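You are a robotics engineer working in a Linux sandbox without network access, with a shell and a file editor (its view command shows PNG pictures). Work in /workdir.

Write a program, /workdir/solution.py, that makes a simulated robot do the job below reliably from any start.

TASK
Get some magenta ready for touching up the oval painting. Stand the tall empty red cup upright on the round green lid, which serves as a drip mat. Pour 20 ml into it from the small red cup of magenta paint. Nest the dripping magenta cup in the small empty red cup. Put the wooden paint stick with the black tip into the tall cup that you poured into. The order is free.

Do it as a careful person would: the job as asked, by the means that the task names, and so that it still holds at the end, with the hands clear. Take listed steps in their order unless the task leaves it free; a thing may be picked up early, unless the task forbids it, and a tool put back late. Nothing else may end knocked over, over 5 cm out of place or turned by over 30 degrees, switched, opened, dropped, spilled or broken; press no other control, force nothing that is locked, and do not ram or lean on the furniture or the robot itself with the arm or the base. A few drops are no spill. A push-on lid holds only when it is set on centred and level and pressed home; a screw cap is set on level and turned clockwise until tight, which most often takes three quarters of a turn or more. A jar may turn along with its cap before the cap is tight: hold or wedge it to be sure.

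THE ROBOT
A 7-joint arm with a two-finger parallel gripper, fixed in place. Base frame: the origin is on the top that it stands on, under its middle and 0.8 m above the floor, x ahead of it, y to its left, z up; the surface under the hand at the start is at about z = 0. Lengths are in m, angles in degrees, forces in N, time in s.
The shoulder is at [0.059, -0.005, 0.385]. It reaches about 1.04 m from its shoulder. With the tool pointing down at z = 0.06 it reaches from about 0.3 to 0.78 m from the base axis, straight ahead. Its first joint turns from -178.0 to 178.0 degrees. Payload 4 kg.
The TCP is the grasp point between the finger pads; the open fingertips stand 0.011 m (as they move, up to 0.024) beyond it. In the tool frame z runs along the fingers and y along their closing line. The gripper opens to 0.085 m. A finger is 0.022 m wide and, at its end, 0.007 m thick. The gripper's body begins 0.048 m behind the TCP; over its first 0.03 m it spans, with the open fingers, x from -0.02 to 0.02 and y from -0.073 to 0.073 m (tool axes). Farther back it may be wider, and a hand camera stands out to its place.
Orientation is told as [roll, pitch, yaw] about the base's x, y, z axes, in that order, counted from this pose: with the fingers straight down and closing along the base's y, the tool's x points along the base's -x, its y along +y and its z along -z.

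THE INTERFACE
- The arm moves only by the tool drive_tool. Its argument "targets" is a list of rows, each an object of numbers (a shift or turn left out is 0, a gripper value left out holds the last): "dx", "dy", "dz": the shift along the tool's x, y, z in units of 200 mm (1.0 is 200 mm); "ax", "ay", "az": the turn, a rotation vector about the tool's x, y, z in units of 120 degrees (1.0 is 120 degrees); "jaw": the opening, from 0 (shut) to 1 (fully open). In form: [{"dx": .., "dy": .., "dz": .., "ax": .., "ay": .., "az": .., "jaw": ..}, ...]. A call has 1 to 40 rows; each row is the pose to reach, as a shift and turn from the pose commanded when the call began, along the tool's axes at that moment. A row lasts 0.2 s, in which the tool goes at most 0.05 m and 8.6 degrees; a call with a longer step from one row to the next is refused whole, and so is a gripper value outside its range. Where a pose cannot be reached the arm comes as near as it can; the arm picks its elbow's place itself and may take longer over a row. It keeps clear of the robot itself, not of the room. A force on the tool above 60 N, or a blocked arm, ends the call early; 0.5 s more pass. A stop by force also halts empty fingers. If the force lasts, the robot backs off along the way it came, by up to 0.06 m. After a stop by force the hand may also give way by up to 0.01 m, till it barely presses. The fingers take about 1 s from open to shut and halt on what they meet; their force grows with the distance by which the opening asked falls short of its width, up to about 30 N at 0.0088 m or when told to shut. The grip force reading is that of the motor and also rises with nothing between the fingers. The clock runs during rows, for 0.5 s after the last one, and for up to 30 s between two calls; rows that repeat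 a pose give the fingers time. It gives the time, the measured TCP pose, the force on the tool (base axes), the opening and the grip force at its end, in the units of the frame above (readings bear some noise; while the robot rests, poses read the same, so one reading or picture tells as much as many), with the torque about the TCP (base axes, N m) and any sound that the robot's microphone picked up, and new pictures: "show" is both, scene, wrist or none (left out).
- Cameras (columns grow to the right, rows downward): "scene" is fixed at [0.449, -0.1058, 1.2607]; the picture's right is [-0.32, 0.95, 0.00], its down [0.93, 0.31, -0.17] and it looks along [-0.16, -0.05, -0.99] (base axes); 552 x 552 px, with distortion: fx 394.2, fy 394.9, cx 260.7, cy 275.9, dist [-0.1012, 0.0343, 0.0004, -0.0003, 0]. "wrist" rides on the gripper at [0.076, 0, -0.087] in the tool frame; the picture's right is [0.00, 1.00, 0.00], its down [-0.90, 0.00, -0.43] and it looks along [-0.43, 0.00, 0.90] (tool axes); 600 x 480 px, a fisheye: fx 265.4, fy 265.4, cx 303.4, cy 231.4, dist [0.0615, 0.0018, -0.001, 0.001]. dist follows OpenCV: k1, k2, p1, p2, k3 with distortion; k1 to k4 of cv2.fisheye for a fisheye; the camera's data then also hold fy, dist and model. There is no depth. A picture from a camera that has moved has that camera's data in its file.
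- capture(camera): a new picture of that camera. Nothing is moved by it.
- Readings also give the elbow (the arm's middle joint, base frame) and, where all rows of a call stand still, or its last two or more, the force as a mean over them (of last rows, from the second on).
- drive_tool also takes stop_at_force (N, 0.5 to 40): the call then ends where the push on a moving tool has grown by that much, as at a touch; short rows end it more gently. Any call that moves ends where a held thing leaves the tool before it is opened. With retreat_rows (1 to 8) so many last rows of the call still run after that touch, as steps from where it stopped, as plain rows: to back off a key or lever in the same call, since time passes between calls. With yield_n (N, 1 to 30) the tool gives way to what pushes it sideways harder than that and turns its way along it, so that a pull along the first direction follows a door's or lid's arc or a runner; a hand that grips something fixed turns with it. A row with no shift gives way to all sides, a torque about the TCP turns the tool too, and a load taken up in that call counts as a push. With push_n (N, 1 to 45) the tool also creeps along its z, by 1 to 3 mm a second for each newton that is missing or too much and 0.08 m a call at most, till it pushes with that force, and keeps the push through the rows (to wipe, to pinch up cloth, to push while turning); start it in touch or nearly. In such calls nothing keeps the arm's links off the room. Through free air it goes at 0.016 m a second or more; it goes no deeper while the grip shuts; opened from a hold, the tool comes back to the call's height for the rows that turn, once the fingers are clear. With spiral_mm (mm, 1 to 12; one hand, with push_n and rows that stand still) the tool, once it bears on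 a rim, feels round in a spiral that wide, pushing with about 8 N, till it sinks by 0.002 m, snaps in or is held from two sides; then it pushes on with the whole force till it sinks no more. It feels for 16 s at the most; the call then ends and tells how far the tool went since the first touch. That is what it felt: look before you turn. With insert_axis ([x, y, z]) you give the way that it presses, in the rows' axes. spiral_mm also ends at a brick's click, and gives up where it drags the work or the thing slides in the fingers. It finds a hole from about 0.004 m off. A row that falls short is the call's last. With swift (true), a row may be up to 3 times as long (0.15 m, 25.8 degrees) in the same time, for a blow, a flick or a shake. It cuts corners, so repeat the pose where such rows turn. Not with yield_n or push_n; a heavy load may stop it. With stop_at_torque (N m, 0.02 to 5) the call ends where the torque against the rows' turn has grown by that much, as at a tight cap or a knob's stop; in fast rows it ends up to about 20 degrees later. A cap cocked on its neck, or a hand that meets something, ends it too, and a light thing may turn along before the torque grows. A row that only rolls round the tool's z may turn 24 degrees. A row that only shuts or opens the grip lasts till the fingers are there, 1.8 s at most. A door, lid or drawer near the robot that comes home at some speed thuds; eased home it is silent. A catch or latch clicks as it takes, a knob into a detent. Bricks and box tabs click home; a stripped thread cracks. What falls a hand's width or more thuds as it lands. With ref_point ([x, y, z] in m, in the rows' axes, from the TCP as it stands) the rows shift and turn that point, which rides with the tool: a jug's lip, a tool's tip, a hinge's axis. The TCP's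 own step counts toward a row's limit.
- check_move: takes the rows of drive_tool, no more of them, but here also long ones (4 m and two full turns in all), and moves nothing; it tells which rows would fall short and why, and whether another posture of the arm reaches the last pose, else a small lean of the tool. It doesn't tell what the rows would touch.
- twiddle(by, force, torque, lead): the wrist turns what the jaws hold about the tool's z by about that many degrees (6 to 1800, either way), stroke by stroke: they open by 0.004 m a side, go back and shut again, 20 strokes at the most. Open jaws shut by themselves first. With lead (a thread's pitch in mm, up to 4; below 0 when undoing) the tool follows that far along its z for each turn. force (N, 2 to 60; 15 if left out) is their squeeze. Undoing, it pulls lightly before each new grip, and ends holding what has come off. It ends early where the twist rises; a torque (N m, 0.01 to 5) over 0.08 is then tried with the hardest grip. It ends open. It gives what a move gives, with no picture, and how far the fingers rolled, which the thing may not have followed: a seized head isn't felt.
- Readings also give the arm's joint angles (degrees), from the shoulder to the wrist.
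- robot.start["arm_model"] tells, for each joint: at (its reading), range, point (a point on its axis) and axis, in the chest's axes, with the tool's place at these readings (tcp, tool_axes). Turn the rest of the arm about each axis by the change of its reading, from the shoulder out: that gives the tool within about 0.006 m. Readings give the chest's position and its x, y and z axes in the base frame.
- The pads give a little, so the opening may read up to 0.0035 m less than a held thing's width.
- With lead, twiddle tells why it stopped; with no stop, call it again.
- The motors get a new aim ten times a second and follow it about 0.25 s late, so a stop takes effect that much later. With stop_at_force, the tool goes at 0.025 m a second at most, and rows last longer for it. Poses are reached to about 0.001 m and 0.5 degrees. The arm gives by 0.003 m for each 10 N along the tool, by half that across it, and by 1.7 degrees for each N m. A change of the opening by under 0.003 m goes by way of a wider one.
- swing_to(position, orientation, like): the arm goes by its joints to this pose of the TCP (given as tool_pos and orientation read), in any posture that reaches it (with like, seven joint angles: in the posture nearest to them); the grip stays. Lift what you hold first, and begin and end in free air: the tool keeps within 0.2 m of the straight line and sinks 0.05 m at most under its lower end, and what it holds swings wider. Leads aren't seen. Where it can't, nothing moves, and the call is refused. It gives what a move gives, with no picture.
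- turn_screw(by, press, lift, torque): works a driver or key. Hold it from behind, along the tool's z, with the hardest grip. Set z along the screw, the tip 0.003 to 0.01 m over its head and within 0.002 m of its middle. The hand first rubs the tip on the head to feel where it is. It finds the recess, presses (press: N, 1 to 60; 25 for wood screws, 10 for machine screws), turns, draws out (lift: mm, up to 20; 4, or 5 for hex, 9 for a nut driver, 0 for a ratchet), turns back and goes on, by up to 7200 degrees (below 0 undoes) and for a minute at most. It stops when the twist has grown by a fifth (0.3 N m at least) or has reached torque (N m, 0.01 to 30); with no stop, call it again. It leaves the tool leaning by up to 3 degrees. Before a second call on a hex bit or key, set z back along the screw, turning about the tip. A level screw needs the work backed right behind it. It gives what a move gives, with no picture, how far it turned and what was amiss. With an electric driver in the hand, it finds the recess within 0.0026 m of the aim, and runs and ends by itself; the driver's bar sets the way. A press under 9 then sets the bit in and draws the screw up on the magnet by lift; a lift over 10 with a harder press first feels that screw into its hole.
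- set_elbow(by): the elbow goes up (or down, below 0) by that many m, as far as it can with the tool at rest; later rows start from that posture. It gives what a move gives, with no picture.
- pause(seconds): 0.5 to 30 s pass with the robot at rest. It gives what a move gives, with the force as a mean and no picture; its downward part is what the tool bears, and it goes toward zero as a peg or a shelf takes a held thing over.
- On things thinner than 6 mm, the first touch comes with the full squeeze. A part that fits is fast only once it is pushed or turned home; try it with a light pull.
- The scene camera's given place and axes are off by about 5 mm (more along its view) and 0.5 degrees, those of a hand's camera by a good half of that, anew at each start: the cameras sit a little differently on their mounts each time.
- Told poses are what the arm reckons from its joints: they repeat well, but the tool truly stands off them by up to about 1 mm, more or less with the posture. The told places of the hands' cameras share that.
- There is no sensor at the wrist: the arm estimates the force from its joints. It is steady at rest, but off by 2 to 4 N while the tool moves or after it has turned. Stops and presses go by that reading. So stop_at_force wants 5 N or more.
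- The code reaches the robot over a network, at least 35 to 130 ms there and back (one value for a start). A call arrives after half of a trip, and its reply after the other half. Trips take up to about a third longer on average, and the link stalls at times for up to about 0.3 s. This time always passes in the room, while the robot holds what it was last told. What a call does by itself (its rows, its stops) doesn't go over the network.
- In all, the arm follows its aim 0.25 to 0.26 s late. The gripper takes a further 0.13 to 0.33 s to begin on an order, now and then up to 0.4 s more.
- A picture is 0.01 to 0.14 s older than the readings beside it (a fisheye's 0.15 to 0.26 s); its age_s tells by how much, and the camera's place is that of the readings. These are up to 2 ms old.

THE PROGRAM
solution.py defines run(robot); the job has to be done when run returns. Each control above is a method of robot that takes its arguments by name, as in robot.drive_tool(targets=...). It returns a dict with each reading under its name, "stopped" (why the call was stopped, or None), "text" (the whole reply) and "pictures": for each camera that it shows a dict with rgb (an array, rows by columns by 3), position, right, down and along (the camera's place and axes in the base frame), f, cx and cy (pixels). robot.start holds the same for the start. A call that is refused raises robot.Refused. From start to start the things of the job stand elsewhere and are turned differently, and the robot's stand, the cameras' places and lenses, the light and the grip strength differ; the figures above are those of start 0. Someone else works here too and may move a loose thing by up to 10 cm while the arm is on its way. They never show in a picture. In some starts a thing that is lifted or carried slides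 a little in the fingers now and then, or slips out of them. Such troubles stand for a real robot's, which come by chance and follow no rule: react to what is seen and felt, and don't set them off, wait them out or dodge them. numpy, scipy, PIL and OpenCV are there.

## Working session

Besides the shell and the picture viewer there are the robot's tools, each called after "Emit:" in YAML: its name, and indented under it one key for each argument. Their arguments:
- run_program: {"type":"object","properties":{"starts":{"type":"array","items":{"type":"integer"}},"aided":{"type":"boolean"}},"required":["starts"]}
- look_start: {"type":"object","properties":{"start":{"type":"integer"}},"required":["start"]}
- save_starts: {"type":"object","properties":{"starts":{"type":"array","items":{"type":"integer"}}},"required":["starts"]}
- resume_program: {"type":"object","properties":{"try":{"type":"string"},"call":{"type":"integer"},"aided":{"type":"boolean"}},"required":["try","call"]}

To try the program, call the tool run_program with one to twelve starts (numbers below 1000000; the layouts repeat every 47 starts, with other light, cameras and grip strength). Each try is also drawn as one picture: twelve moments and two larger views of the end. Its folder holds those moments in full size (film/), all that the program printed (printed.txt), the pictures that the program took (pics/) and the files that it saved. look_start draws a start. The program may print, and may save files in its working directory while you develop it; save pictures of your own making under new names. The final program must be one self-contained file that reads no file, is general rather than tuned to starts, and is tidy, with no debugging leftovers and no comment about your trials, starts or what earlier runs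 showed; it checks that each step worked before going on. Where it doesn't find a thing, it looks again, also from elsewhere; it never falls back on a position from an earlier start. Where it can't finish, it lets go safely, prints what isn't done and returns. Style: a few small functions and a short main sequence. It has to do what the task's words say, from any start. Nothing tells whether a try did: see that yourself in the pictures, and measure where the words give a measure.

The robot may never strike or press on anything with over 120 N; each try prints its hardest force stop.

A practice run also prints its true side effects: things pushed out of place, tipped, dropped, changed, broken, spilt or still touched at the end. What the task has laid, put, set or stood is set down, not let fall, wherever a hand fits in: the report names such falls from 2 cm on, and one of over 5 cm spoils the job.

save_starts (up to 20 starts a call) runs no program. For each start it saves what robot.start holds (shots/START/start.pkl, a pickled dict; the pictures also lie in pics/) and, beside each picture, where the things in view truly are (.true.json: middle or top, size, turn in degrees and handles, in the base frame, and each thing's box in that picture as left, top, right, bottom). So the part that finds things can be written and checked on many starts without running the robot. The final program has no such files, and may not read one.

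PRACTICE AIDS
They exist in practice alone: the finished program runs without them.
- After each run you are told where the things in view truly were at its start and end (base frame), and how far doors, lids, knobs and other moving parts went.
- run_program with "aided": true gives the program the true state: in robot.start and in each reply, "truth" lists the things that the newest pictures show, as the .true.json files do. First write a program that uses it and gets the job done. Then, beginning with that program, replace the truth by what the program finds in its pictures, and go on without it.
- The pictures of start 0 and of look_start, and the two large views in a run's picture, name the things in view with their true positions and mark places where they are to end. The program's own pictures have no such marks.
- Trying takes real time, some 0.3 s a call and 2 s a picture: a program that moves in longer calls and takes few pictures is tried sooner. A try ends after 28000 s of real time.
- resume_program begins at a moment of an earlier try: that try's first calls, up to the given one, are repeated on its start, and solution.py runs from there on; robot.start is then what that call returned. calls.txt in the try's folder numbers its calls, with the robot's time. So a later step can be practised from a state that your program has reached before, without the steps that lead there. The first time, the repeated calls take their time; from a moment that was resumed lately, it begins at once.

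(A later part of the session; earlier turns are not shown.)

```bash
cd /workdir; cat src/c_view.py src/d_find.py
```

```text
# ---------------------------------------------------------------- pictures

TABLE, WOOD, RED, MAGENTA, GREEN, PALE, BLACK, SEEN = (1 << bit for bit in range(8))
PAPER_RGB = np.array([168, 138, 101], np.float32)
ZOOM = 2


def hand_shape(gap):
    """Spheres (x, y, z, radius) in the tool frame that cover the hand at this opening."""
    tip = np.interp(gap, [0, 0.03, 0.06, MAX_GAP], [0.024, 0.0235, 0.019, 0.011])
    side = gap / 2
    half = [(x, side + 0.004, tip - back, 0.005) for x in (-0.006, 0.006) for back in (0.005, 0.013, 0.021)]
    half += [(0, side + 0.006, tip - 0.033, 0.012), (0, side + 0.014, tip - 0.052, 0.018),
             (0, side / 2 + 0.034, -0.068, 0.02), (0, side / 2 + 0.012, -0.066, 0.023),
             (0, 0.03, -0.085, 0.028), (0.06, 0.026, -0.151, 0.024)]
    middle = [(0, 0, -0.075, 0.027), (-0.042, 0, -0.1, 0.022), (0.08, 0, -0.1, 0.021), (0.05, 0, -0.115, 0.02)]
    middle += [(0, 0, z, 0.04) for z in (-0.115, -0.15, -0.19, -0.23)] + [(0, 0, -0.275, 0.05), (0, 0, -0.31, 0.055)]
    return np.array(half + [(x, -y, z, radius) for x, y, z, radius in half] + middle)


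def balanced(rgb, paper):
    """The picture with its colours scaled so that the table paper is PAPER_RGB, and the paper's own colour."""
    rgb = cv2.GaussianBlur(rgb.astype(np.float32), (0, 0), 0.7)
    hue, saturation, value = cv2.split(cv2.cvtColor(rgb, cv2.COLOR_RGB2HSV))
    brown = (hue > 15) & (hue < 50) & (saturation > 0.25) & (saturation < 0.65) & (value > 70)
    if brown.mean() > 0.03:
        paper = np.median(rgb[brown], axis=0)
    return rgb * (PAPER_RGB / paper), paper


def colour_classes(rgb):
    hue, saturation, value = cv2.split(cv2.cvtColor(rgb, cv2.COLOR_RGB2HSV))

    def tinted(middle, spread, weakest, strongest, darkest):
        return ((np.abs(wrap(hue - middle)) < spread) & (saturation > weakest)
                & (saturation <= strongest) & (value > darkest))

    table = tinted(34, 13, 0.26, 0.62, 40).astype(np.uint8)
    classes = {TABLE: cv2.erode(table, np.ones((5, 5), np.uint8)),
               WOOD: tinted(34, 14, 0.15, 0.32, 130),
               RED: tinted(6, 13, 0.58, 1, 25),
               MAGENTA: tinted(330, 21, 0.2, 1, 45),
               GREEN: tinted(145, 30, 0.22, 1, 30),
               PALE: (saturation <= 0.2) & (value > 42),
               BLACK: (value < 80) & (saturation < 0.35)}
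    return sum(mask.astype(np.uint8) * np.uint8(bit) for bit, mask in classes.items())


class View:
    """A picture of the wrist camera, its pixels sorted into colour classes."""

    def __init__(self, picture, hand, gap, paper, mount):
        self.lens = {key: picture[key] for key in ("f", "fy", "cx", "cy", "dist")}
        self.pose = shift(*picture["position"])
        self.pose[:3, :3] = np.transpose([picture[axis] for axis in ("right", "down", "along")])
        self.pose = self.pose @ mount
        self.rgb, self.paper = balanced(picture["rgb"], paper)
        self.classes = colour_classes(cv2.resize(self.rgb, None, fx=ZOOM, fy=ZOOM))
        seen = np.zeros_like(self.classes)
        scale = ZOOM * picture["f"]
        cv2.circle(seen, (int(ZOOM * picture["cx"]), int(ZOOM * picture["cy"])), int(1.15 * scale), SEEN, -1)
        spheres = hand_shape(gap)
        spheres = spheres[(spheres[:, 2] > -0.09)]
        centres = apply(hand, spheres[:, :3])
        sizes = 1.15 * scale * np.arcsin(spheres[:, 3] / norm(centres - place(self.pose), axis=1))
        for centre, size in zip(ZOOM * self.pixels(centres), sizes):
            cv2.circle(seen, tuple(centre.astype(int).tolist()), int(size), 0, -1)
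        seen[[0, -1]] = seen[:, [0, -1]] = 0
        self.classes = np.where(seen > 0, self.classes | seen, 0).astype(np.uint8)

    def pixels(self, points):
        x, y, z = np.moveaxis((points - place(self.pose)) @ self.pose[:3, :3], -1, 0)
        off_axis = np.hypot(x, y) + 1e-9
        angle = np.arctan2(off_axis, z)
        bent = np.polyval([*self.lens["dist"][3::-1], 1], np.minimum(angle, 1.5) ** 2) * angle / off_axis
        return np.stack([self.lens["f"] * x * bent + self.lens["cx"], self.lens["fy"] * y * bent + self.lens["cy"]], -1)

    def classes_at(self, points):
        index = np.clip((self.pixels(points) + 0.5) * ZOOM, 0, np.array(self.classes.shape[::-1]) - 1).astype(int)
        return self.classes[index[..., 1], index[..., 0]]

    def colours_at(self, points):
        """The colours at a two-dimensional array of points."""
        return cv2.remap(self.rgb, self.pixels(points).astype(np.float32), None, cv2.INTER_LINEAR)


def table_grid(step, z=0.0):
    """Points all over the part of the room that the arm can reach."""
    x, y = np.meshgrid(np.arange(-0.3, 1.2, step), np.arange(-1.0, 1.0, step), indexing="ij")
    return np.stack([x, y, np.full_like(x, z)], -1)


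def paper_marks(views):
    """Pairs of views, each with the places where both of them put the same marks on the table paper."""
    grid = table_grid(0.002)
    maps = []
    for view in views:
        grey = view.colours_at(grid).mean(axis=-1)
        detail = cv2.GaussianBlur(grey, (0, 0), 0.8) - cv2.GaussianBlur(grey, (0, 0), 5)
        paper = cv2.blur((view.classes_at(grid) & TABLE > 0).astype(np.float32), (15, 15)) > 0.85
        maps.append((view, np.clip(128 + 4 * detail, 0, 255).astype(np.uint8), paper))
    for index, (first, image, paper) in enumerate(maps):
        for second, other, other_paper in maps[:index]:
            corners = cv2.goodFeaturesToTrack(image, 40, 0.05, 12, mask=(paper & other_paper).astype(np.uint8))
            if corners is None:
                continue
            there, found, misfit = cv2.calcOpticalFlowPyrLK(image, other, corners, None, winSize=(15, 15), maxLevel=1)
            good = (found[:, 0] > 0) & (misfit[:, 0] < 12) & (norm(there - corners, axis=-1)[:, 0] < 8)
            yield [(view, grid[0, 0] + 0.002 * spots[good, 0] @ [[0, 1, 0], [1, 0, 0]])
                   for view, spots in ((first, corners), (second, there))]


def mount_error(views):
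    """How the camera truly sits against its told pose, found by making the views agree on the table."""
    pairs = [[(view.pose, apply(inv(view.pose), marks)) for view, marks in pair] for pair in paper_marks(views)]

    def correction(values):
        return shift(*0.003 * values[:3]) @ twist(0.3 * values[3:])

    def on_table(camera, sights):
        rays = sights @ camera[:3, :3].T
        return place(camera)[:2] - rays[:, :2] * place(camera)[2] / rays[:, 2:]

    def misfits(values):
        fix = correction(values)
        gaps = [on_table(a @ fix, a_sights) - on_table(b @ fix, b_sights) for (a, a_sights), (b, b_sights) in pairs]
        return np.concatenate([values / 2, *(gap.ravel() / 0.001 for gap in gaps)])

    rough = optimize.least_squares(misfits, np.zeros(6), loss="soft_l1").x
    return correction(optimize.least_squares(misfits, rough, loss="cauchy").x)


# ---------------------------------------------------------------- finding things

Patch = namedtuple("Patch", "points classes wanted enough")

PAINTING_AXES = np.array([0.1935, 0.125])
STICK_TIP, STICK_END = 0.012, -0.138
EDGE_STEPS = (0.001, 0.002, 0.0035)


@dataclass(eq=False)
class Thing:
    """A thing's frame is at its foot; the stick's lies in the black tip, with x pointing out of that end."""
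    name: str
    radius: float
    height: float
    body: np.ndarray
    signs: list
    outline: list
    angles: range = range(1)
    hold_gap: float = 0.0
    open_gap: float = 0.0
    hold_depth: float = 0.0


def edge_patches(outline, classes, inside=True):
    """The classes are seen on one side of outline(margin) and not on the other."""
    return [Patch(np.concatenate([outline(side * step) for step in EDGE_STEPS]), classes, (side < 0) == inside, 1)
            for side in (-1, 1)]


def red_cup(name, radius, foot, height, inside, more_signs=(), **grasp):
    body = ring(np.linspace(foot, radius, 5), np.linspace(0, height, 5), 16).reshape(-1, 3)
    signs = [Patch(ring(0.8 * foot, 0.2 * height, 5), RED, True, 0.1),
             Patch(ring(0.4 * radius, height, 7), inside, True, 0.8), *more_signs]
    outline = edge_patches(lambda margin: ring(radius + margin, height), inside | PALE)
    return Thing(name, radius, height, body, signs, outline, **grasp)


def stick_outline(margin):
    half = 0.009 + margin
    sides = [(x, y, 0.002) for x in np.linspace(STICK_END + 0.012, 0, 14) for y in (-half, half)]
    ends = [(x, y, 0.002) for x in (STICK_END - margin, STICK_TIP + margin) for y in (-0.002, 0, 0.002)]
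    return np.array(sides + ends)


def painting_outline(margin, z=0.064, count=60):
    return ring(1.0, z, count) * [*(PAINTING_AXES + margin), 1]


TALL = red_cup("tall cup", 0.036, 0.024, 0.085, PALE, [Patch(ring(0.012, 0.06, 7), BLACK, False, 1)],
               hold_gap=0.0655, open_gap=MAX_GAP, hold_depth=0.012)
SPARE = red_cup("small empty cup", 0.024, 0.016, 0.048, PALE, hold_gap=0.041, open_gap=0.064, hold_depth=0.0)
PAINT = red_cup("magenta cup", 0.024, 0.016, 0.048, MAGENTA, hold_gap=0.041, open_gap=0.064, hold_depth=0.0)
LID = Thing("green lid", 0.0445, 0.01, ring(np.linspace(0.01, 0.0445, 4), 0.01, 24).reshape(-1, 3),
            signs=[Patch(ring(radius, 0.01, 5), GREEN, True, 0.9) for radius in (0.015, 0.033)],
            outline=edge_patches(lambda margin: ring(0.0445 + 1.5 * margin, 0.01), GREEN))
STICK = Thing("paint stick", 0.009, 0.002, stick_outline(0),
              signs=[Patch(ring(0.003, 0.002, 4), BLACK, True, 0.5),
                     Patch(ring(0.022, 0.002, 8), TABLE | WOOD, True, 0.6),
                     Patch(place(shift(np.linspace(STICK_END + 0.01, -0.04, 7), 0, 0.002)), WOOD, True, 0.9)],
              outline=edge_patches(stick_outline, WOOD | BLACK | PALE), angles=range(0, 360, 5),
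              hold_gap=0.015, open_gap=0.032)
PAINTING = Thing("painting", 0.125, 0.066,
                 np.concatenate([painting_outline(0, 0.06, 240)]
                                + [painting_outline(-inset, 0.066, 240) for inset in np.arange(0, 0.125, 0.006)]),
                 signs=[Patch(ring(radius, 0.066, 8), TABLE | WOOD | PALE, False, 0.7) for radius in (0.05, 0.1)],
                 outline=edge_patches(lambda margin: painting_outline(2.5 * margin), TABLE | WOOD, inside=False),
                 angles=range(0, 180, 10))


def over_painting(points, painting, margin=0.0):
    local = (points[..., :2] - place(painting)[:2]) @ painting[:2, :2]
    return norm(local / (PAINTING_AXES + margin), axis=-1) < 1


def agreement(views, patches, poses, painting=None, floor=0.0):
    """How well (0 to 1) the views, the steep ones most, bear out a thing at each pose."""
    scores = np.ones(len(poses))
    for patch in patches:
        alive = np.flatnonzero(scores > floor)
        points = apply(poses[alive], patch.points)
        seen_share, right_share = np.full(len(alive), 0.01), 0
        for view in views:
            camera = place(view.pose)
            classes = view.classes_at(points)
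            seen = classes & SEEN > 0
            if painting is not None:
                part = (camera[2] - PAINTING.height) / (camera[2] - points[..., 2:])
                seen &= (part[..., 0] > 1) | ~over_painting(camera + part * (points - camera), painting, 0.003)
            sight = camera - place(poses)[alive]
            weight = (sight[:, 2] / norm(sight, axis=1)) ** 4
            seen_share += weight * seen.mean(axis=1)
            right_share += weight * (seen & ((classes & patch.classes > 0) == patch.wanted)).mean(axis=1)
        scores[alive] *= np.minimum(right_share / seen_share / patch.enough, 1)
    return scores


def refine(views, patches, pose, spread, painting=None):
    """The pose near this one that fits best, and its score; spread is the doubt in its shift and turn."""
    random = np.random.default_rng(0)
    middle, scatter = np.zeros(6), np.diag(np.square(spread))
    for _ in range(8):
        trials = random.multivariate_normal(middle, scatter, 15 * np.count_nonzero(spread) ** 2)
        scores = agreement(views, patches, pose @ shift(*trials.T[:3]) @ twist(trials[:, 3:]), painting)
        best = trials[np.argsort(scores)[-len(trials) // 7:]]
        middle, scatter = best.mean(axis=0), 0.15 * scatter + np.cov(best.T)
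    pose = pose @ shift(*middle[:3]) @ twist(middle[3:])
    return pose, agreement(views, patches, pose[None], painting)[0]


def search(views, thing, spots, painting=None):
    """The best pose for a thing at about one of the spots, and its score. Its first two signs are round."""
    poses = shift(*spots.T)
    poses = poses[agreement(views, thing.signs[:2], poses, painting, floor=0.4) > 0.4]
    poses = (poses[:, None] @ yaw(list(thing.angles))).reshape(-1, 4, 4)
    scores = agreement(views, thing.signs + thing.outline, poses, painting, floor=0.15)
    spread = [0.004, 0.004, 0, 0, 0, 3 * (len(thing.angles) > 1)]
    fits = [(None, 0.0)]
    while len(fits) < 4 and len(poses) and scores.max() > 0.4 * fits[-1][1]:
        best = poses[scores.argmax()]
        fits.append(refine(views, thing.signs + thing.outline, best, spread, painting))
        scores[norm(place(poses) - place(best), axis=1) < 0.04] = 0
    return max(fits, key=lambda fit: fit[1])
```

```bash
cd /workdir; cat src/e_map.py src/f_bench.py
```

```text
# ---------------------------------------------------------------- free space

class Clutter:
    """Whatever stands on the table, as the cells that no view has seen the table paper through."""

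    CELL = 0.01

    def __init__(self, views):
        self.cells = table_grid(self.CELL)[:, :, None] + np.outer(np.arange(0.005, 0.27, self.CELL), [0, 0, 1])
        self.solid = np.ones(self.cells.shape[:3], bool)
        paper = sum(view.classes_at(self.cells[:, :, 0]) & TABLE for view in views) >= 2
        parts, _ = ndimage.label(ndimage.binary_opening(paper))
        main = parts == np.bincount(parts[parts > 0]).argmax()
        self.table = cv2.fillConvexPoly(np.zeros(main.shape, np.uint8), cv2.convexHull(np.argwhere(main.T)), 1) > 0
        self.solid &= ndimage.binary_dilation(self.table, iterations=5)[..., None]
        for view in views:
            self.carve(view)

    def carve(self, view):
        self.solid[self.solid] = view.classes_at(self.cells[self.solid]) & TABLE == 0

    def on_table(self, points):
        index = np.round((points[..., :2] - self.cells[0, 0, 0, :2]) / self.CELL).astype(int)
        return ndimage.binary_dilation(self.table, iterations=3)[tuple(np.clip(index, 0, np.array(self.table.shape) - 1).T)]

    def erase(self, is_known):
        self.solid[self.solid] = ~is_known(self.cells[self.solid])

    def surface(self):
        """The outer cells of what rises from the table, with all that may jut out from the tall pieces."""
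        rising = np.logical_and.accumulate(self.solid, axis=2) & ndimage.binary_erosion(self.table, iterations=2)[..., None]
        near_tall = ndimage.distance_transform_edt(~rising[..., 12]) <= 6
        kept = ndimage.binary_dilation(rising, iterations=2, mask=self.solid) | (self.solid & near_tall[..., None])
        return self.cells[kept & ~ndimage.binary_erosion(kept)]


def over_stand(points):
    return (np.abs(points[..., :2] - [0.015, 0.044]) < [0.125, 0.194]).all(axis=-1)


def stand_points():
    """The robot's plate, the camera's pole and the arm's column."""
    plate = np.mgrid[-0.09:0.12:22j, -0.13:0.218:36j, 0.02:0.1:5j].reshape(3, -1).T
    pole = ring(0.03, np.arange(0.1, 1.0, 0.015), 12) + [-0.052, 0.17, 0]
    column = ring(0.05, np.arange(0.1, 0.44, 0.015), 16) + SHOULDER * [1, 1, 0]
    return np.concatenate([plate, pole.reshape(-1, 3), column.reshape(-1, 3)])


class Room:
    """Tells how much room the hand, the forearm and a held thing have along a path."""

    AMPLE = 0.03

    def __init__(self, points):
        self.tree = spatial.cKDTree(points)

    def around(self, points):
        return self.tree.query(points, distance_upper_bound=0.09)[0].clip(max=0.09)

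    def gaps(self, path, gap, load=None):
        """The least distance to an obstacle for each part of the hand, or of its load (points in the tool frame)."""
        poses = densify(path)
        if load is not None:
            return self.around(apply(poses, load)).min(axis=0).clip(max=self.AMPLE)
        spheres = hand_shape(gap)
        centres = apply(poses, spheres[:, :3])
        table = np.where(spheres[:, 3] > 0.012, centres[..., 2], 1)
        wrist, elbow, _ = arm_posture(poses)
        forearm = self.around(np.linspace(wrist, elbow, 6, axis=1)[:, 1:]) - 0.055
        hand = np.minimum(self.around(centres), table) - spheres[:, 3]
        return np.c_[hand, forearm].min(axis=0).clip(max=self.AMPLE)


def strain(path):
    """0 where the joints have ample room all along the path, 1 where one of them comes to its end."""
    poses = densify(path)
    wrist, _, bend = arm_posture(poses)
    span = norm(wrist - SHOULDER, axis=-1)
    return max(np.max([(span - 0.68) / 0.049, (0.31 - span) / 0.055, (bend - 90) / 23,
                       (np.abs(swivel(poses)) - 60) / 105]), 0)


# ---------------------------------------------------------------- looking and planning

# The way to the work, the work and the way out, as tool poses; grip is the tool's pose in the held thing's frame.
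Move = namedtuple("Move", "anchor grip way_in way_out")
HEADINGS = np.arange(0, 360, 10)
FOUND = 0.4


def from_shoulder(angle, radius, z, side=0.0):
    return shift(*SHOULDER[:2]) @ yaw(angle) @ shift(radius, side, z)


def middle(thing, pose):
    return place(pose @ shift((STICK_TIP + STICK_END) / 2 if thing is STICK else 0))


class Bench:
    """What the robot knows of the table and of the thing in its hand."""

    def __init__(self, arm):
        self.arm = arm
        self.paper, self.mount = PAPER_RGB, np.eye(4)
        self.clutter = None
        self.poses = {}
        self.held = self.grip = None
        self.poured = 0.0

    def shoot(self):
        return self.arm.robot.capture(camera="wrist")["pictures"]["wrist"], self.arm.pose, self.arm.gap

    def develop(self, shot):
        view = View(*shot, self.paper, self.mount)
        self.paper = view.paper
        if self.clutter:
            self.clutter.carve(view)
        return view

    def look(self):
        return self.develop(self.shoot())

    def visit(self, poses, count):
        """Pictures from the first poses that the arm can reach, keeping above all clutter."""
        shots = []
        for pose in poses:
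            path = arc(self.arm.pose, within_reach(pose), 0.3)
            if len(shots) < count and self.arm.can_follow(path):
                self.arm.follow(path)
                shots.append(self.shoot())
        return shots

    def sweep(self, offset=0):
        """Pictures of the whole table."""
        angles = np.array([-80, -40, 0, 40, 80]) + offset
        near = from_shoulder(angles, 0.32, 0.36) @ yaw([-30, 50, -50, 50, -10]) @ lean(0)
        far = from_shoulder(angles[::-1], 0.5, 0.36) @ lean(30)
        return self.visit([*near, *far], 10)

    def survey(self):
        """Calibrates the camera, maps the clutter and finds the painting and the things of the job."""
        shots = self.sweep()
        self.mount = mount_error([self.develop(shot) for shot in shots])
        views = [self.develop(shot) for shot in shots]
        self.clutter = Clutter(views)
        for thing in (PAINTING, TALL, PAINT, SPARE, LID, STICK):
            self.search_table(thing, views)

    def search_table(self, thing, views):
        spots = table_grid(0.025 if thing is PAINTING else 0.008).reshape(-1, 3)
        pose, score = self.search(thing, views, spots[self.clutter.on_table(spots)])
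        if score > 0.6 * FOUND:
            self.poses[thing] = pose

    def search(self, thing, views, spots):
        painting = None if thing is PAINTING else self.poses.get(PAINTING)
        if thing is SPARE and TALL in self.poses:
            spots = spots[norm((spots - place(self.poses[TALL]))[:, :2], axis=1) > TALL.radius + 0.01]
        return search(views, thing, spots, painting)

    def search_near(self, thing, views):
        """Looks for the thing as far from its last place as someone may have moved it; says whether it is there."""
        last = place(self.poses[thing])
        spots = np.mgrid[-0.15:0.15:0.006, -0.15:0.15:0.006, 0:1].reshape(3, -1).T
        pose, score = self.search(thing, views, last + spots[norm(spots, axis=1) < 0.15])
        if score > FOUND:
            self.poses[thing] = pose
        return score > FOUND

    def inspect(self, target, count):
        """Views of a place on the table from above, the hand being empty."""
        offset = target - SHOULDER
        radius = norm(offset[:2])
        attitude = lean(np.interp(radius, [0.35, 0.7, 0.9], [5, 25, 45]))
        stations = [(-0.13, 0.1), (-0.13, -0.1), (-0.06, 0)][-count:] + [(0.03, -0.1), (0.03, 0.1), (0.1, 0)]
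        poses = [from_shoulder(bearing(offset), radius + out, 0.29, side) @ attitude for out, side in stations]
        return [self.develop(shot) for shot in self.visit(poses, count)]

    def locate(self, thing, count=2):
        """Finds the thing afresh: near its last place, else anywhere on the table."""
        for offset in (15, -15, None):
            if thing in self.poses and self.search_near(thing, self.inspect(middle(thing, self.poses[thing]), count)):
                return self.poses[thing]
            if offset:
                self.search_table(thing, [self.develop(shot) for shot in self.sweep(offset)])
        raise Trouble(f"the {thing.name} is not to be seen")

    def confirm(self, thing, view):
        """Refines the thing's pose from a close view; says whether it is still where it was."""
        spread = [0.003, 0.003, 0, 0, 0, 1.5 * (thing is STICK)]
        pose, score = refine([view], thing.outline, self.poses[thing], spread, self.poses.get(PAINTING))
        still = score > FOUND and norm(place(pose) - place(self.poses[thing])) < 0.012
        if still:
            self.poses[thing] = pose
        return still

    def room(self, *ignored):
        """All obstacles but the held thing and the ignored ones."""
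        clutter = self.clutter
        clutter.erase(over_stand)
        points = [stand_points()]
        for thing, pose in self.poses.items():
            if thing is self.held:
                continue
            body = apply(pose, thing.body)
            footprint = spatial.cKDTree(body[:, :2])
            clutter.erase(lambda cells: footprint.query(cells[:, :2], distance_upper_bound=0.014)[0] < 1)
            if thing not in ignored:
                points.append(body)
        return Room(np.concatenate(points + [clutter.surface()]))

    def load(self):
        return None if self.held is None else apply(inv(self.grip), self.held.body)

    def cost(self, room, thing, move, taking):
        """Near 0 for a move with ample room, infinite for one that cannot be made."""
        path = np.array([*move.way_in, *move.way_out])
        effort = strain(path)
        if effort > 1:
            return np.inf
        overhead = within_reach(shift(z=0.12) @ path[0])
        gaps = room.gaps([overhead, *path], thing.open_gap)
        if move.grip is not None:
            carried = [move.way_in[-1], *move.way_out] if taking else move.way_in
            gaps = np.r_[gaps, room.gaps(carried, None, apply(inv(move.grip), thing.body)).min()]
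        if gaps.min() < -0.006:
            return np.inf
        crowding = (1 - gaps / room.AMPLE) ** 2
        return crowding.max() + 3 * crowding.mean() + 1500 * max(0.003 - gaps.min(), 0) + 0.6 * effort ** 3

    def ranked(self, room, thing, moves, taking):
        costs = [self.cost(room, thing, move, taking) for move in moves]
        return [(costs[index], moves[index]) for index in np.argsort(costs) if np.isfinite(costs[index])]

    def approach(self, room, ranking):
        """Brings the hand to the start of the best move that the arm can make, and returns that move."""
        for _, move in ranking[:25]:
            ways = [arc(self.arm.pose, move.way_in[0], height) for height in np.arange(0.1, 0.42, 0.06)]
            gaps = np.array([self.narrowest(room, way) for way in ways])
            for way in (ways[np.argmax(gaps >= gaps.max() - 0.002)], ways[-1]):
                if self.arm.can_follow([*way, *move.way_in[1:], *move.way_out]):
                    self.arm.follow(way, 0.55 if self.held else 1.0)
                    return move
        raise Trouble("the hand has no clear way there")

    def narrowest(self, room, way):
        gap = room.gaps(way, self.arm.gap).min()
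        return gap if self.held is None else min(gap, room.gaps(way, None, self.load()).min())
```

```bash
cd /workdir; cat src/g_skills.py src/h_job.py; cat dbg.py dev.py t8.py build.sh
```

```text
# ---------------------------------------------------------------- moves

NESTED_HEIGHT = 0.026
CUP_FLOOR = 0.002
TARGET_ML = 20.0
GUARD_FORCE = 10


def upright(pose):
    return shift(*place(pose))


def backed(pose, distance=0.07):
    return pose @ shift(z=-distance)


def way_from_painting(bench, thing, pose, wanted):
    """The shortest shift that takes a round thing's middle the wanted distance from the painting's edge."""
    if PAINTING not in bench.poses or thing is STICK:
        return np.zeros(3)
    edge = apply(bench.poses[PAINTING], painting_outline(0, 0, 720))
    offsets = (place(pose) - edge) * [1, 1, 0]
    nearest = offsets[norm(offsets, axis=1).argmin()]
    side = -1 if over_painting(place(pose), bench.poses[PAINTING]) else 1
    return side * nearest / norm(nearest) * max(wanted - side * norm(nearest), 0)


def fingertip(tilt):
    """The leaning hand with the lowest corner of its nearly shut fingertips at the origin."""
    return lean(tilt) @ shift(0.011 * np.sign(tilt), 0, -0.0235)


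def cup_grip(cup, tilt):
    return shift(z=cup.height) @ lean(tilt) @ shift(z=cup.hold_depth)


def taking_moves(bench, thing, grip):
    pose = bench.poses[thing]
    aside = way_from_painting(bench, thing, pose, thing.radius + 0.012)
    moves = []
    for anchor in [np.eye(4)] if thing is STICK else yaw(HEADINGS):
        grasp = pose @ anchor @ grip
        lifts = [shift(z=0.004), shift(*aside[:2], 0.004), shift(*aside[:2], 0.075)]
        moves.append(Move(anchor, grip, [backed(grasp), grasp], [lift @ grasp for lift in lifts]))
    return moves


def lookout(target, thing):
    """From here the camera sees the target beyond the held thing."""
    return shift(z=target.height) @ lean(20) @ shift(-0.025, 0, -0.085 - max(thing.height, 0.04))


def setting_path(height):
    return [shift(z=height + 0.075), shift(z=height + 0.035), shift(z=height)]


def pouring_pose(angle):
    """The magenta cup, tipped by the angle with its lip low over the tall cup, in the tall cup's frame."""
    rise = min(PAINT.height * np.cos(np.radians(angle)), 0.022 / np.tan(np.radians(angle + 9)))
    return shift(-0.01, 0, TALL.height + 0.008 + rise) @ pitch(angle) @ shift(-PAINT.radius, 0, -PAINT.height)


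def pouring_path(first, last):
    return [pouring_pose(angle) for angle in np.linspace(first, last, 9)]


def dipping_path():
    """The stick going in steeply and then leaning toward the rim, in the tall cup's frame."""
    stages = [(0.004, TALL.height + 0.03, 12), (0.008, 0.015, 12), (0.012, CUP_FLOOR + 0.004, 24)]
    return [shift(x, 0, z) @ pitch(90 - slant) @ shift(-STICK_TIP) for x, z, slant in stages]


JOBS = {"stand": (TALL, LID, setting_path(LID.height)),
        "pour": (PAINT, TALL, pouring_path(0, 64)),
        "nest": (PAINT, SPARE, setting_path(NESTED_HEIGHT)),
        "dip": (STICK, TALL, dipping_path())}


def job_moves(bench, job, grip):
    thing, target, path = JOBS[job]
    moves = []
    for anchor in yaw(HEADINGS):
        frame = bench.poses[target] @ anchor
        work = [frame @ pose @ grip for pose in path]
        leave = work[0] if job == "pour" else backed(work[-1])
        moves.append(Move(anchor, grip, [frame @ lookout(target, thing), *work], [leave]))
    return moves


def job_room(bench, job):
    thing, target, _ = JOBS[job]
    return bench.room(thing, target)


# ---------------------------------------------------------------- skills

def take(bench, thing, grips, jobs):
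    """Picks the thing up with the grip that best suits both the taking and the jobs that follow."""
    arm = bench.arm
    room = bench.room(thing)
    rooms = {job: job_room(bench, job) for job in jobs}
    ranking = []
    for grip, dislike in grips:
        options = bench.ranked(room, thing, taking_moves(bench, thing, grip), taking=True)
        for job in jobs if options else []:
            dislike += min(bench.cost(rooms[job], thing, move, False) for move in job_moves(bench, job, grip))
        ranking += [(cost + dislike, move) for cost, move in options if np.isfinite(dislike)]
    if not ranking:
        raise NoGrasp(f"there is no room to grasp the {thing.name}")
    arm.set_gap(thing.open_gap)
    planned = bench.poses[thing]
    move = bench.approach(bench.room(), sorted(ranking, key=lambda option: option[0]))
    if not bench.confirm(thing, bench.look()):
        raise Trouble(f"the {thing.name} is no longer where it was")
    way_in, way_out = (bench.poses[thing] @ inv(planned) @ np.array(way) for way in (move.way_in, move.way_out))
    reach_in(arm, way_in, to_touch=thing is STICK)
    arm.set_gap(thing.hold_gap)
    bench.held = thing
    bench.grip = inv(bench.poses[thing] @ move.anchor) @ arm.pose
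    if not 0 < arm.gap - thing.hold_gap + 0.0005 < 0.008:
        raise Trouble(f"the fingers did not close on the {thing.name}")
    return way_out


class NoGrasp(Trouble):
    """The hand cannot get at a thing where it lies."""


def reach_in(arm, way_in, to_touch):
    """Goes to the last pose, gently at the end; with to_touch, on until the fingertips meet what lies there."""
    goal = way_in[-1]
    arm.follow([way_in[0], backed(goal, 0.04)], 0.5)
    if arm.follow([shift(z=0.005 * to_touch) @ goal], 0.12, stop_at_force=GUARD_FORCE):
        raise Trouble("the hand met something on its way in")
    if to_touch and not arm.follow([shift(z=-0.005) @ goal], 0.025, stop_at_force=5):
        raise Trouble("the fingertips found nothing to touch")


def check_hold(bench, view):
    """Measures how the held thing now sits in the fingers."""
    thing, hand = bench.held, bench.arm.pose
    if abs(bench.arm.gap - thing.hold_gap - 0.003) > 0.005:
        raise Lost(f"the fingers have let go of the {thing.name}")
    pivot = shift(*place(bench.grip))
    patches = [patch._replace(points=apply(inv(pivot), patch.points)) for patch in thing.outline]
    expected = hand @ inv(bench.grip) @ pivot
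    before = agreement([view], patches, expected[None])[0]
    pose, score = refine([view], patches, expected, [0.003, 0.001, 0.004, 3, 6, 2 * (thing is STICK)])
    bench.debug = (before, score, inv(expected) @ pose)
    if score < 0.15:
        raise Lost(f"the {thing.name} is not in the fingers")


class Lost(Trouble):
    """The held thing has left the fingers."""


def lift(bench, way_out):
    bench.arm.follow(way_out, 0.25)
    check_hold(bench, bench.look())


def release(bench, pose):
    """Lets go of the held thing, which then stands at the pose, and backs away."""
    thing = bench.held
    bench.arm.set_gap(thing.open_gap)
    bench.poses[thing], bench.held = pose, None
    bench.arm.follow([backed(bench.arm.pose)], 0.3)


def bring(bench, job):
    """Carries the held thing to where the job's target is in view; returns the target's frame and that view."""
    thing, target, _ = JOBS[job]
    for _ in range(4):
        room = job_room(bench, job)
        move = bench.approach(bench.room(), bench.ranked(room, thing, job_moves(bench, job, bench.grip), taking=False))
        view = bench.look()
        check_hold(bench, view)
        if bench.confirm(target, view):
            return bench.poses[target] @ move.anchor, view
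        views = [view]
        for offset in (shift(-0.06, 0, -0.06), shift(-0.12, 0, -0.1)):
            path = [within_reach(move.way_in[0] @ offset)]
            if bench.arm.can_follow(path):
                bench.arm.follow(path, 0.4)
                views.append(bench.look())
        if not bench.search_near(target, views):
            break
    raise Trouble(f"the {target.name} is not to be seen")


def slide(bench, thing, spot, travel):
    """Presses the fingertips on a spot of a flat thing (in its frame) and draws it over the table."""
    arm, room, planned = bench.arm, bench.room(thing), bench.poses[thing]
    moves = []
    for attitude in (yaw(HEADINGS)[:, None] @ np.array([fingertip(tilt) for tilt in (-15, 15, 30, 45)])).reshape(-1, 4, 4):
        touch = upright(planned @ shift(*spot, thing.height)) @ attitude
        moves.append(Move(None, None, [backed(touch), touch], [shift(*travel) @ touch, backed(shift(*travel) @ touch)]))
    arm.set_gap(0.0)
    move = bench.approach(bench.room(), bench.ranked(room, thing, moves, taking=False))
    if not bench.confirm(thing, bench.look()):
        raise Trouble(f"the {thing.name} is no longer where it was")
    reach_in(arm, bench.poses[thing] @ inv(planned) @ np.array(move.way_in), to_touch=True)
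    pressed = shift(z=-0.0012) @ arm.pose
    arm.follow([pressed, shift(*travel) @ pressed], 0.08)
    arm.follow([backed(arm.pose)], 0.3)
    arm.set_gap(MAX_GAP)
    bench.poses[thing] = shift(*travel) @ bench.poses[thing]


def paint_volume(view, cup):
    """Millilitres in the tall cup at this pose, from the height at which its wall meets the paint."""
    heights = np.arange(-0.01, 0.04, 0.0002)
    radii = np.interp(heights, [-0.085, 0.085], [0.0105, 0.0345])
    colours = view.colours_at(apply(cup, ring(radii, heights, 72).reshape(-1, 3)).reshape(len(heights), 72, 3))
    tint = 1 - colours[..., 1] / (colours[..., 0] + 1)
    if np.median(tint[0]) < 0.5:
        return 0.0
    green = colours[..., 1]
    half = (np.median(green[:10]) + np.median(green[-20:], axis=0)) / 2
    level = np.median(heights[np.argmax(green > half, axis=0)])
    wet = (heights > CUP_FLOOR) & (heights <= level)
    return 1e6 * np.sum(np.pi * radii[wet] ** 2 * 0.0002)


# ---------------------------------------------------------------- the job

def cup_grips(cup, tilts):
    return [(cup_grip(cup, tilt), abs(tilt - 20) / 100) for tilt in tilts]


def clear_lid(bench):
    """Draws the lid out from under the painting far enough for the tall cup to stand on its middle."""
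    for _ in range(3):
        travel = way_from_painting(bench, LID, bench.locate(LID), TALL.radius + 0.01)
        if norm(travel) < 0.006:
            return
        slide(bench, LID, 0.018 * travel[:2] / norm(travel), travel)
    raise Trouble("the lid stays under the painting")


def stand_tall_cup(bench):
    if bench.held is not TALL:
        clear_lid(bench)
        bench.locate(TALL, 3)
        lift(bench, take(bench, TALL, cup_grips(TALL, (0, 10, 20, 30, 40, 50, 57)), ["stand"]))
    frame, _ = bring(bench, "stand")
    path = frame @ np.array(JOBS["stand"][2]) @ bench.grip
    bench.arm.follow(path[:2], 0.4)
    bench.arm.follow(path[2:], 0.1, stop_at_force=6)
    release(bench, upright(frame @ shift(z=LID.height)))
    if not bench.confirm(TALL, bench.look()):
        bench.locate(TALL)
    if norm((place(bench.poses[TALL]) - place(frame))[:2]) > 0.012:
        raise Trouble("the tall cup is off the middle of the lid")


def clear_spare(bench):
    """Sets the small empty cup just clear of the painting if it stands under it."""
    travel = way_from_painting(bench, SPARE, bench.locate(SPARE), SPARE.radius + 0.012)
    if norm(travel) > 0.006:
        way_out = take(bench, SPARE, cup_grips(SPARE, (-40, -30, -20, 10, 20, 30, 40, 50)), [])
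        bench.arm.follow([*way_out[:2], shift(z=-0.004) @ way_out[1]], 0.1)
        release(bench, upright(bench.arm.pose @ inv(bench.grip)))
        bench.poses[SPARE][2, 3] = 0


def take_paint(bench, jobs):
    if bench.held is not PAINT:
        clear_spare(bench)
        bench.locate(PAINT)
        lift(bench, take(bench, PAINT, cup_grips(PAINT, (10, 20, 30, 40)), jobs))


def pour_paint(bench):
    take_paint(bench, ["pour", "nest"])
    frame, view = bring(bench, "pour")
    watch = bench.arm.pose
    bench.poured = paint_volume(view, bench.poses[TALL])
    angle = 30
    for _ in range(6):
        if bench.poured > TARGET_ML - 0.7:
            return
        angle = max(angle + 0.8 * (TARGET_ML - bench.poured), 48)
        path = frame @ np.array(pouring_path(0, angle)) @ bench.grip
        bench.arm.follow(path[:5], 0.4)
        bench.arm.follow(path[5:], 0.2)
        bench.arm.pause(6)
        bench.arm.follow(path[:2:-1], 0.4)
        bench.arm.pause(1.5)
        bench.arm.follow([*path[2::-1], watch], 0.4)
        view = bench.look()
        check_hold(bench, view)
        if not bench.confirm(TALL, view):
            raise Trouble("the tall cup is no longer where it was")
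        bench.poured = paint_volume(view, bench.poses[TALL])
        print("angle", angle, "poured", bench.poured)
    raise Trouble(f"only {bench.poured:.0f} ml came out")


def nest_cups(bench):
    take_paint(bench, ["nest"])
    frame, _ = bring(bench, "nest")
    path = frame @ np.array(JOBS["nest"][2]) @ bench.grip
    bench.arm.follow(path[:2], 0.3)
    bench.arm.follow([shift(z=-0.008) @ path[2]], 0.06, stop_at_force=5)
    release(bench, upright(frame @ shift(z=NESTED_HEIGHT)))
    if not bench.confirm(PAINT, bench.look()):
        raise Trouble("the magenta cup does not sit in the empty one")


def stick_grips():
    return [(shift(-0.11) @ yaw(turn) @ fingertip(tilt), abs(tilt * (1 - turn / 90) - 35) / 100 + turn / 400)
            for turn in (0, 180) for tilt in (-45, -30, -15, 15, 30, 45)]


def add_stick(bench):
    if bench.held is not STICK:
        pose = bench.locate(STICK)
        try:
            lift(bench, take(bench, STICK, stick_grips(), ["dip"]))
        except NoGrasp:
            inward = (SHOULDER - place(pose)) * [1, 1, 0]
            slide(bench, STICK, (-0.1, 0), 0.1 * inward / norm(inward))
            raise
    frame, _ = bring(bench, "dip")
    path = frame @ np.array(JOBS["dip"][2]) @ bench.grip
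    bench.arm.follow(path[:1], 0.5)
    bench.arm.follow(path[1:], 0.2)
    release(bench, frame @ JOBS["dip"][2][-1])
    bench.inspect(place(frame), 1)


def recover(bench, trouble):
    arm = bench.arm
    if bench.held and (isinstance(trouble, Lost) or "left the tool" in str(trouble) or "did not close" in str(trouble)):
        arm.set_gap(bench.held.open_gap)
        bench.held = None
    try:
        if place(arm.pose)[2] < 0.12:
            arm.follow([backed(arm.pose, 0.06) if bench.held is None else shift(z=0.06) @ arm.pose], 0.3)
    except Trouble:
        pass
    if bench.held is None:
        arm.set_gap(MAX_GAP)


def run(robot):
    bench = Bench(Arm(robot))
    bench.arm.unwind()
    bench.survey()
    for step in (stand_tall_cup, pour_paint, nest_cups, add_stick):
        for _ in range(4):
            try:
                step(bench)
                break
            except Trouble as trouble:
                print(f"{step.__name__}: {trouble}")
                recover(bench, trouble)
        else:
            print("Not done:", step.__name__)
            return


# ======================= development wrapper (not part of the final program)
import pickle, time, traceback
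np.set_printoptions(precision=3, suppress=True, linewidth=200)
NAMES = {TALL: 'mixing cup', SPARE: 'spare paint cup', PAINT: 'cup of magenta paint', LID: 'tub lid', STICK: 'paint stick', PAINTING: 'oval painting'}
LOG, SHOTS, TRUTH, STATE = [], [], {}, {}
def log(*a):
    LOG.append('%6.1f ' % STATE['t'] + ' '.join(str(x) for x in a))
class Spy:
    def __init__(s, robot): s.r = robot; s.start = robot.start; s.Refused = robot.Refused; s.n = 0; s.see(robot.start)
    def see(s, r):
        STATE['t'] = r.get('t') or STATE.get('t', 0)
        for t in r.get('truth') or []:
            o = TRUTH.get(t['name'])
            b = STATE.get('bench')
            if o and norm(np.subtract(o['centre'], t['centre'])) > .004 and not (b and b.held and NAMES[b.held] == t['name']): log('MOVED', t['name'], o['centre'], '->', t['centre'], 'tilt', t.get('tilt'))
            TRUTH[t['name']] = t
        for l in r['text'].split('\n'):
            if 'heard' in l or ('out of reach' in l): log('TEXT', l[:150])
    def __getattr__(s, name):
        def call(**kw):
            r = getattr(s.r, name)(**kw); s.see(r)
            if name == 'check_move' and 'fall short' in r['text']: log('  check:', r['text'][:170].replace('\n', ' '))
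            if r.get('stopped'): log('  stop:', r['stopped'][:70], r['tool_pos'])
            return r
        return call
def off(thing, pose):
    t = TRUTH.get(NAMES[thing])
    if pose is None or t is None: return '-'
    c = middle(thing, pose) if thing is STICK else place(pose @ shift(z=thing.height / 2))
    return np.round(1e3 * (c - t['centre']), 1)[:2 if thing is PAINTING else 3], t.get('tilt')
def wrapfn(owner, name, after):
    get = (lambda: owner[name]) if isinstance(owner, dict) else (lambda: getattr(owner, name))
    f = get()
    def g(*a, **k):
        t = time.time()
        try: r = f(*a, **k)
        except Trouble as e:
            log(name, 'TROUBLE', e); raise
        after(r, *a, dt=time.time() - t, **k); return r
    g.__name__ = name
    owner.__setitem__(name, g) if isinstance(owner, dict) else setattr(owner, name, g)
def a_shoot(r, b, dt):
    STATE['bench'] = b
    SHOTS.append(dict(r[0], pose=r[1], gap=r[2], tag='', t=STATE['t'], truth=dict(TRUTH), held=b.held and b.held.name, grip=b.grip, mount=b.mount, poses={t.name: p.copy() for t, p in b.poses.items()}))
wrapfn(Bench, 'shoot', a_shoot)
wrapfn(Bench, 'search', lambda r, b, th, v, s, dt: log('search', th.name, 'pic', len(SHOTS) - 1, '%.2f' % r[1], off(th, r[0])))
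wrapfn(Bench, 'survey', lambda r, b, dt: log('mount', place(b.mount) * 1e3, turn_of(b.mount), 'real %.0fs' % dt))
def a_confirm(r, b, th, v, dt):
    log('confirm', th.name, 'pic', len(SHOTS) - 1, r, '%.2f' % agreement([v], th.outline, b.poses[th][None], b.poses.get(PAINTING))[0], off(th, b.poses[th]))
wrapfn(Bench, 'confirm', a_confirm)
def a_approach(r, b, room, ranking, dt):
    k = [m is r for _, m in ranking].index(True); p = r.way_in[-1]
    log('approach #%d/%d cost %.2f' % (k, len(ranking), ranking[k][0]), 'swivel %.0f tilt %.0f' % (swivel(p), np.degrees(np.arctan2(p[2, 0], -p[2, 2]))), 'q', np.round(b.arm.reply['joint angles']).astype(int))
wrapfn(Bench, 'approach', a_approach)
def a_hold(r, b, v, dt):
    d = b.debug
    log('hold', b.held.name, 'pic', len(SHOTS) - 1, 'gap', b.arm.gap, 'score %.2f -> %.2f' % d[:2], np.round(place(d[2]) * 1e3, 1), np.round(turn_of(d[2]), 1), 'err', off(b.held, b.arm.pose @ inv(b.grip)))
G = globals()
wrapfn(G, 'check_hold', a_hold)
wrapfn(G, 'take', lambda r, b, th, *a, dt: log('took', th.name, b.arm.gap, b.arm.reply['gripper_force'], 'real %.0fs' % dt))
wrapfn(G, 'release', lambda r, b, p, dt: log('released'))
wrapfn(G, 'paint_volume', lambda r, *a, dt: log('volume pic', len(SHOTS) - 1, r))
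_run = run
def run(robot):
    t = time.time()
    try: _run(Spy(robot))
    except Exception: print(traceback.format_exc()[-900:]); log(traceback.format_exc())
    finally:
        log('real %.0fs' % (time.time() - t))
        open('log.txt', 'w').write('\n'.join(LOG) + '\n')
        pickle.dump((SHOTS, TRUTH), open('pics.pkl', 'wb'))
import pickle,glob,time,sys,os
src=''.join(open(f).read() for f in sorted(glob.glob('/workdir/src/*.py')))
exec(compile(src,'src','exec'))
np.set_printoptions(precision=3,suppress=True,linewidth=200)
def load(f,mount=None):
    if mount is None: mount=mount_error(load(f,np.eye(4))[0][:15])
    pics,T=pickle.load(open(f,'rb'));paper=PAPER_RGB;V=[]
    for p in pics:
        v=View(p,p['pose'],p['gap'],paper,mount);paper=v.paper;v.tag=p['tag'];v.hand=p['pose'];V.append(v)
    return V,T
def paint(v):
    im=np.zeros(v.classes.shape+(3,),np.uint8);im[v.classes&SEEN>0]=(0,0,160)
    for b,c in((TABLE,(150,110,60)),(WOOD,(255,220,120)),(RED,(255,0,0)),(MAGENTA,(255,0,255)),(GREEN,(0,200,0)),(BLACK,(40,40,40)),(PALE,(220,220,220))): im[v.classes&b>0]=c
    return cv2.resize(im,v.rgb.shape[1::-1],interpolation=cv2.INTER_AREA)
def tile(ims,cols,f='/workdir/v/m.jpg',s=1):
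    ims=[np.clip(i,0,255).astype(np.uint8) for i in ims];ims+=[ims[0]*0]*(-len(ims)%cols)
    M=np.vstack([np.hstack(ims[k:k+cols]) for k in range(0,len(ims),cols)])
    cv2.imwrite(f,cv2.resize(M,None,fx=s,fy=s,interpolation=cv2.INTER_AREA if s<1 else cv2.INTER_CUBIC)[...,::-1],[1,92])
from dev import *
class FakeArm: gap=.085
def mk(f):
    V,T=load(f);b=Bench(FakeArm());b.clutter=Clutter(V[:10])
    for th in (PAINTING,TALL,PAINT,SPARE,LID,STICK): b.search_table(th,V[:10])
    for v in V[10:]: b.clutter.carve(v)
    return b,V,T
def hmap(b,T,S):
    C=b.clutter;H=np.zeros(C.table.shape);ij=np.round((S[:,:2]-C.cells[0,0,0,:2])/.01).astype(int);np.maximum.at(H,tuple(ij.T),S[:,2])
    im=cv2.applyColorMap((np.clip(H/.27,0,1)*255).astype(np.uint8),cv2.COLORMAP_TURBO)[...,::-1].copy();im[(H==0)]=255;im[(H==0)&~C.table]=180
    im=cv2.resize(im,None,fx=3,fy=3,interpolation=cv2.INTER_NEAREST)
    for n,t in T.items(): cv2.circle(im,(int((t['centre'][1]+1.005)*300),int((t['centre'][0]+.305)*300)),int(min(t.get('size',[0,0])[:2])*150),(255,0,255) if 'mix' in n else (0,0,0),1)
    return im
def best(b,room,th,moves,taking):
    r=b.ranked(room,th,moves,taking)
    return '%5.2f/%4.0f/%-2d'%(r[0][0],swivel(r[0][1].way_in[-1]),len(r)) if r else '     -       '
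if __name__=='__main__':
    ims=[]
    for f in sorted(glob.glob(sys.argv[1])):
        b,V,T=mk(f);print(f);t=time.time()
        ims.append(hmap(b,T,b.room().tree.data))
        def show(th,grips,jobs):
            room=b.room(th);print(' take',*[best(b,room,th,taking_moves(b,th,g),True) for g,_ in grips])
            for j in jobs: room=job_room(b,j);print(' %-4s'%j[:4],*[best(b,room,th,job_moves(b,j,g),False) for g,_ in grips])
        show(TALL,cup_grips(TALL,(0,10,20,30,40,50,57)),['stand'])
        b.poses[TALL]=b.poses[LID]@shift(z=.01)
        show(PAINT,cup_grips(PAINT,(10,20,30,40)),['pour','nest'])
        show(STICK,stick_grips(),['dip']);print(' %.0fs'%(time.time()-t))
    tile(ims,3)
#!/bin/sh
# build.sh [extra files]: solution.py = src/*.py + extras
cd /workdir && cat src/*.py "$@" > solution.py && python3 -c "import solution"
```

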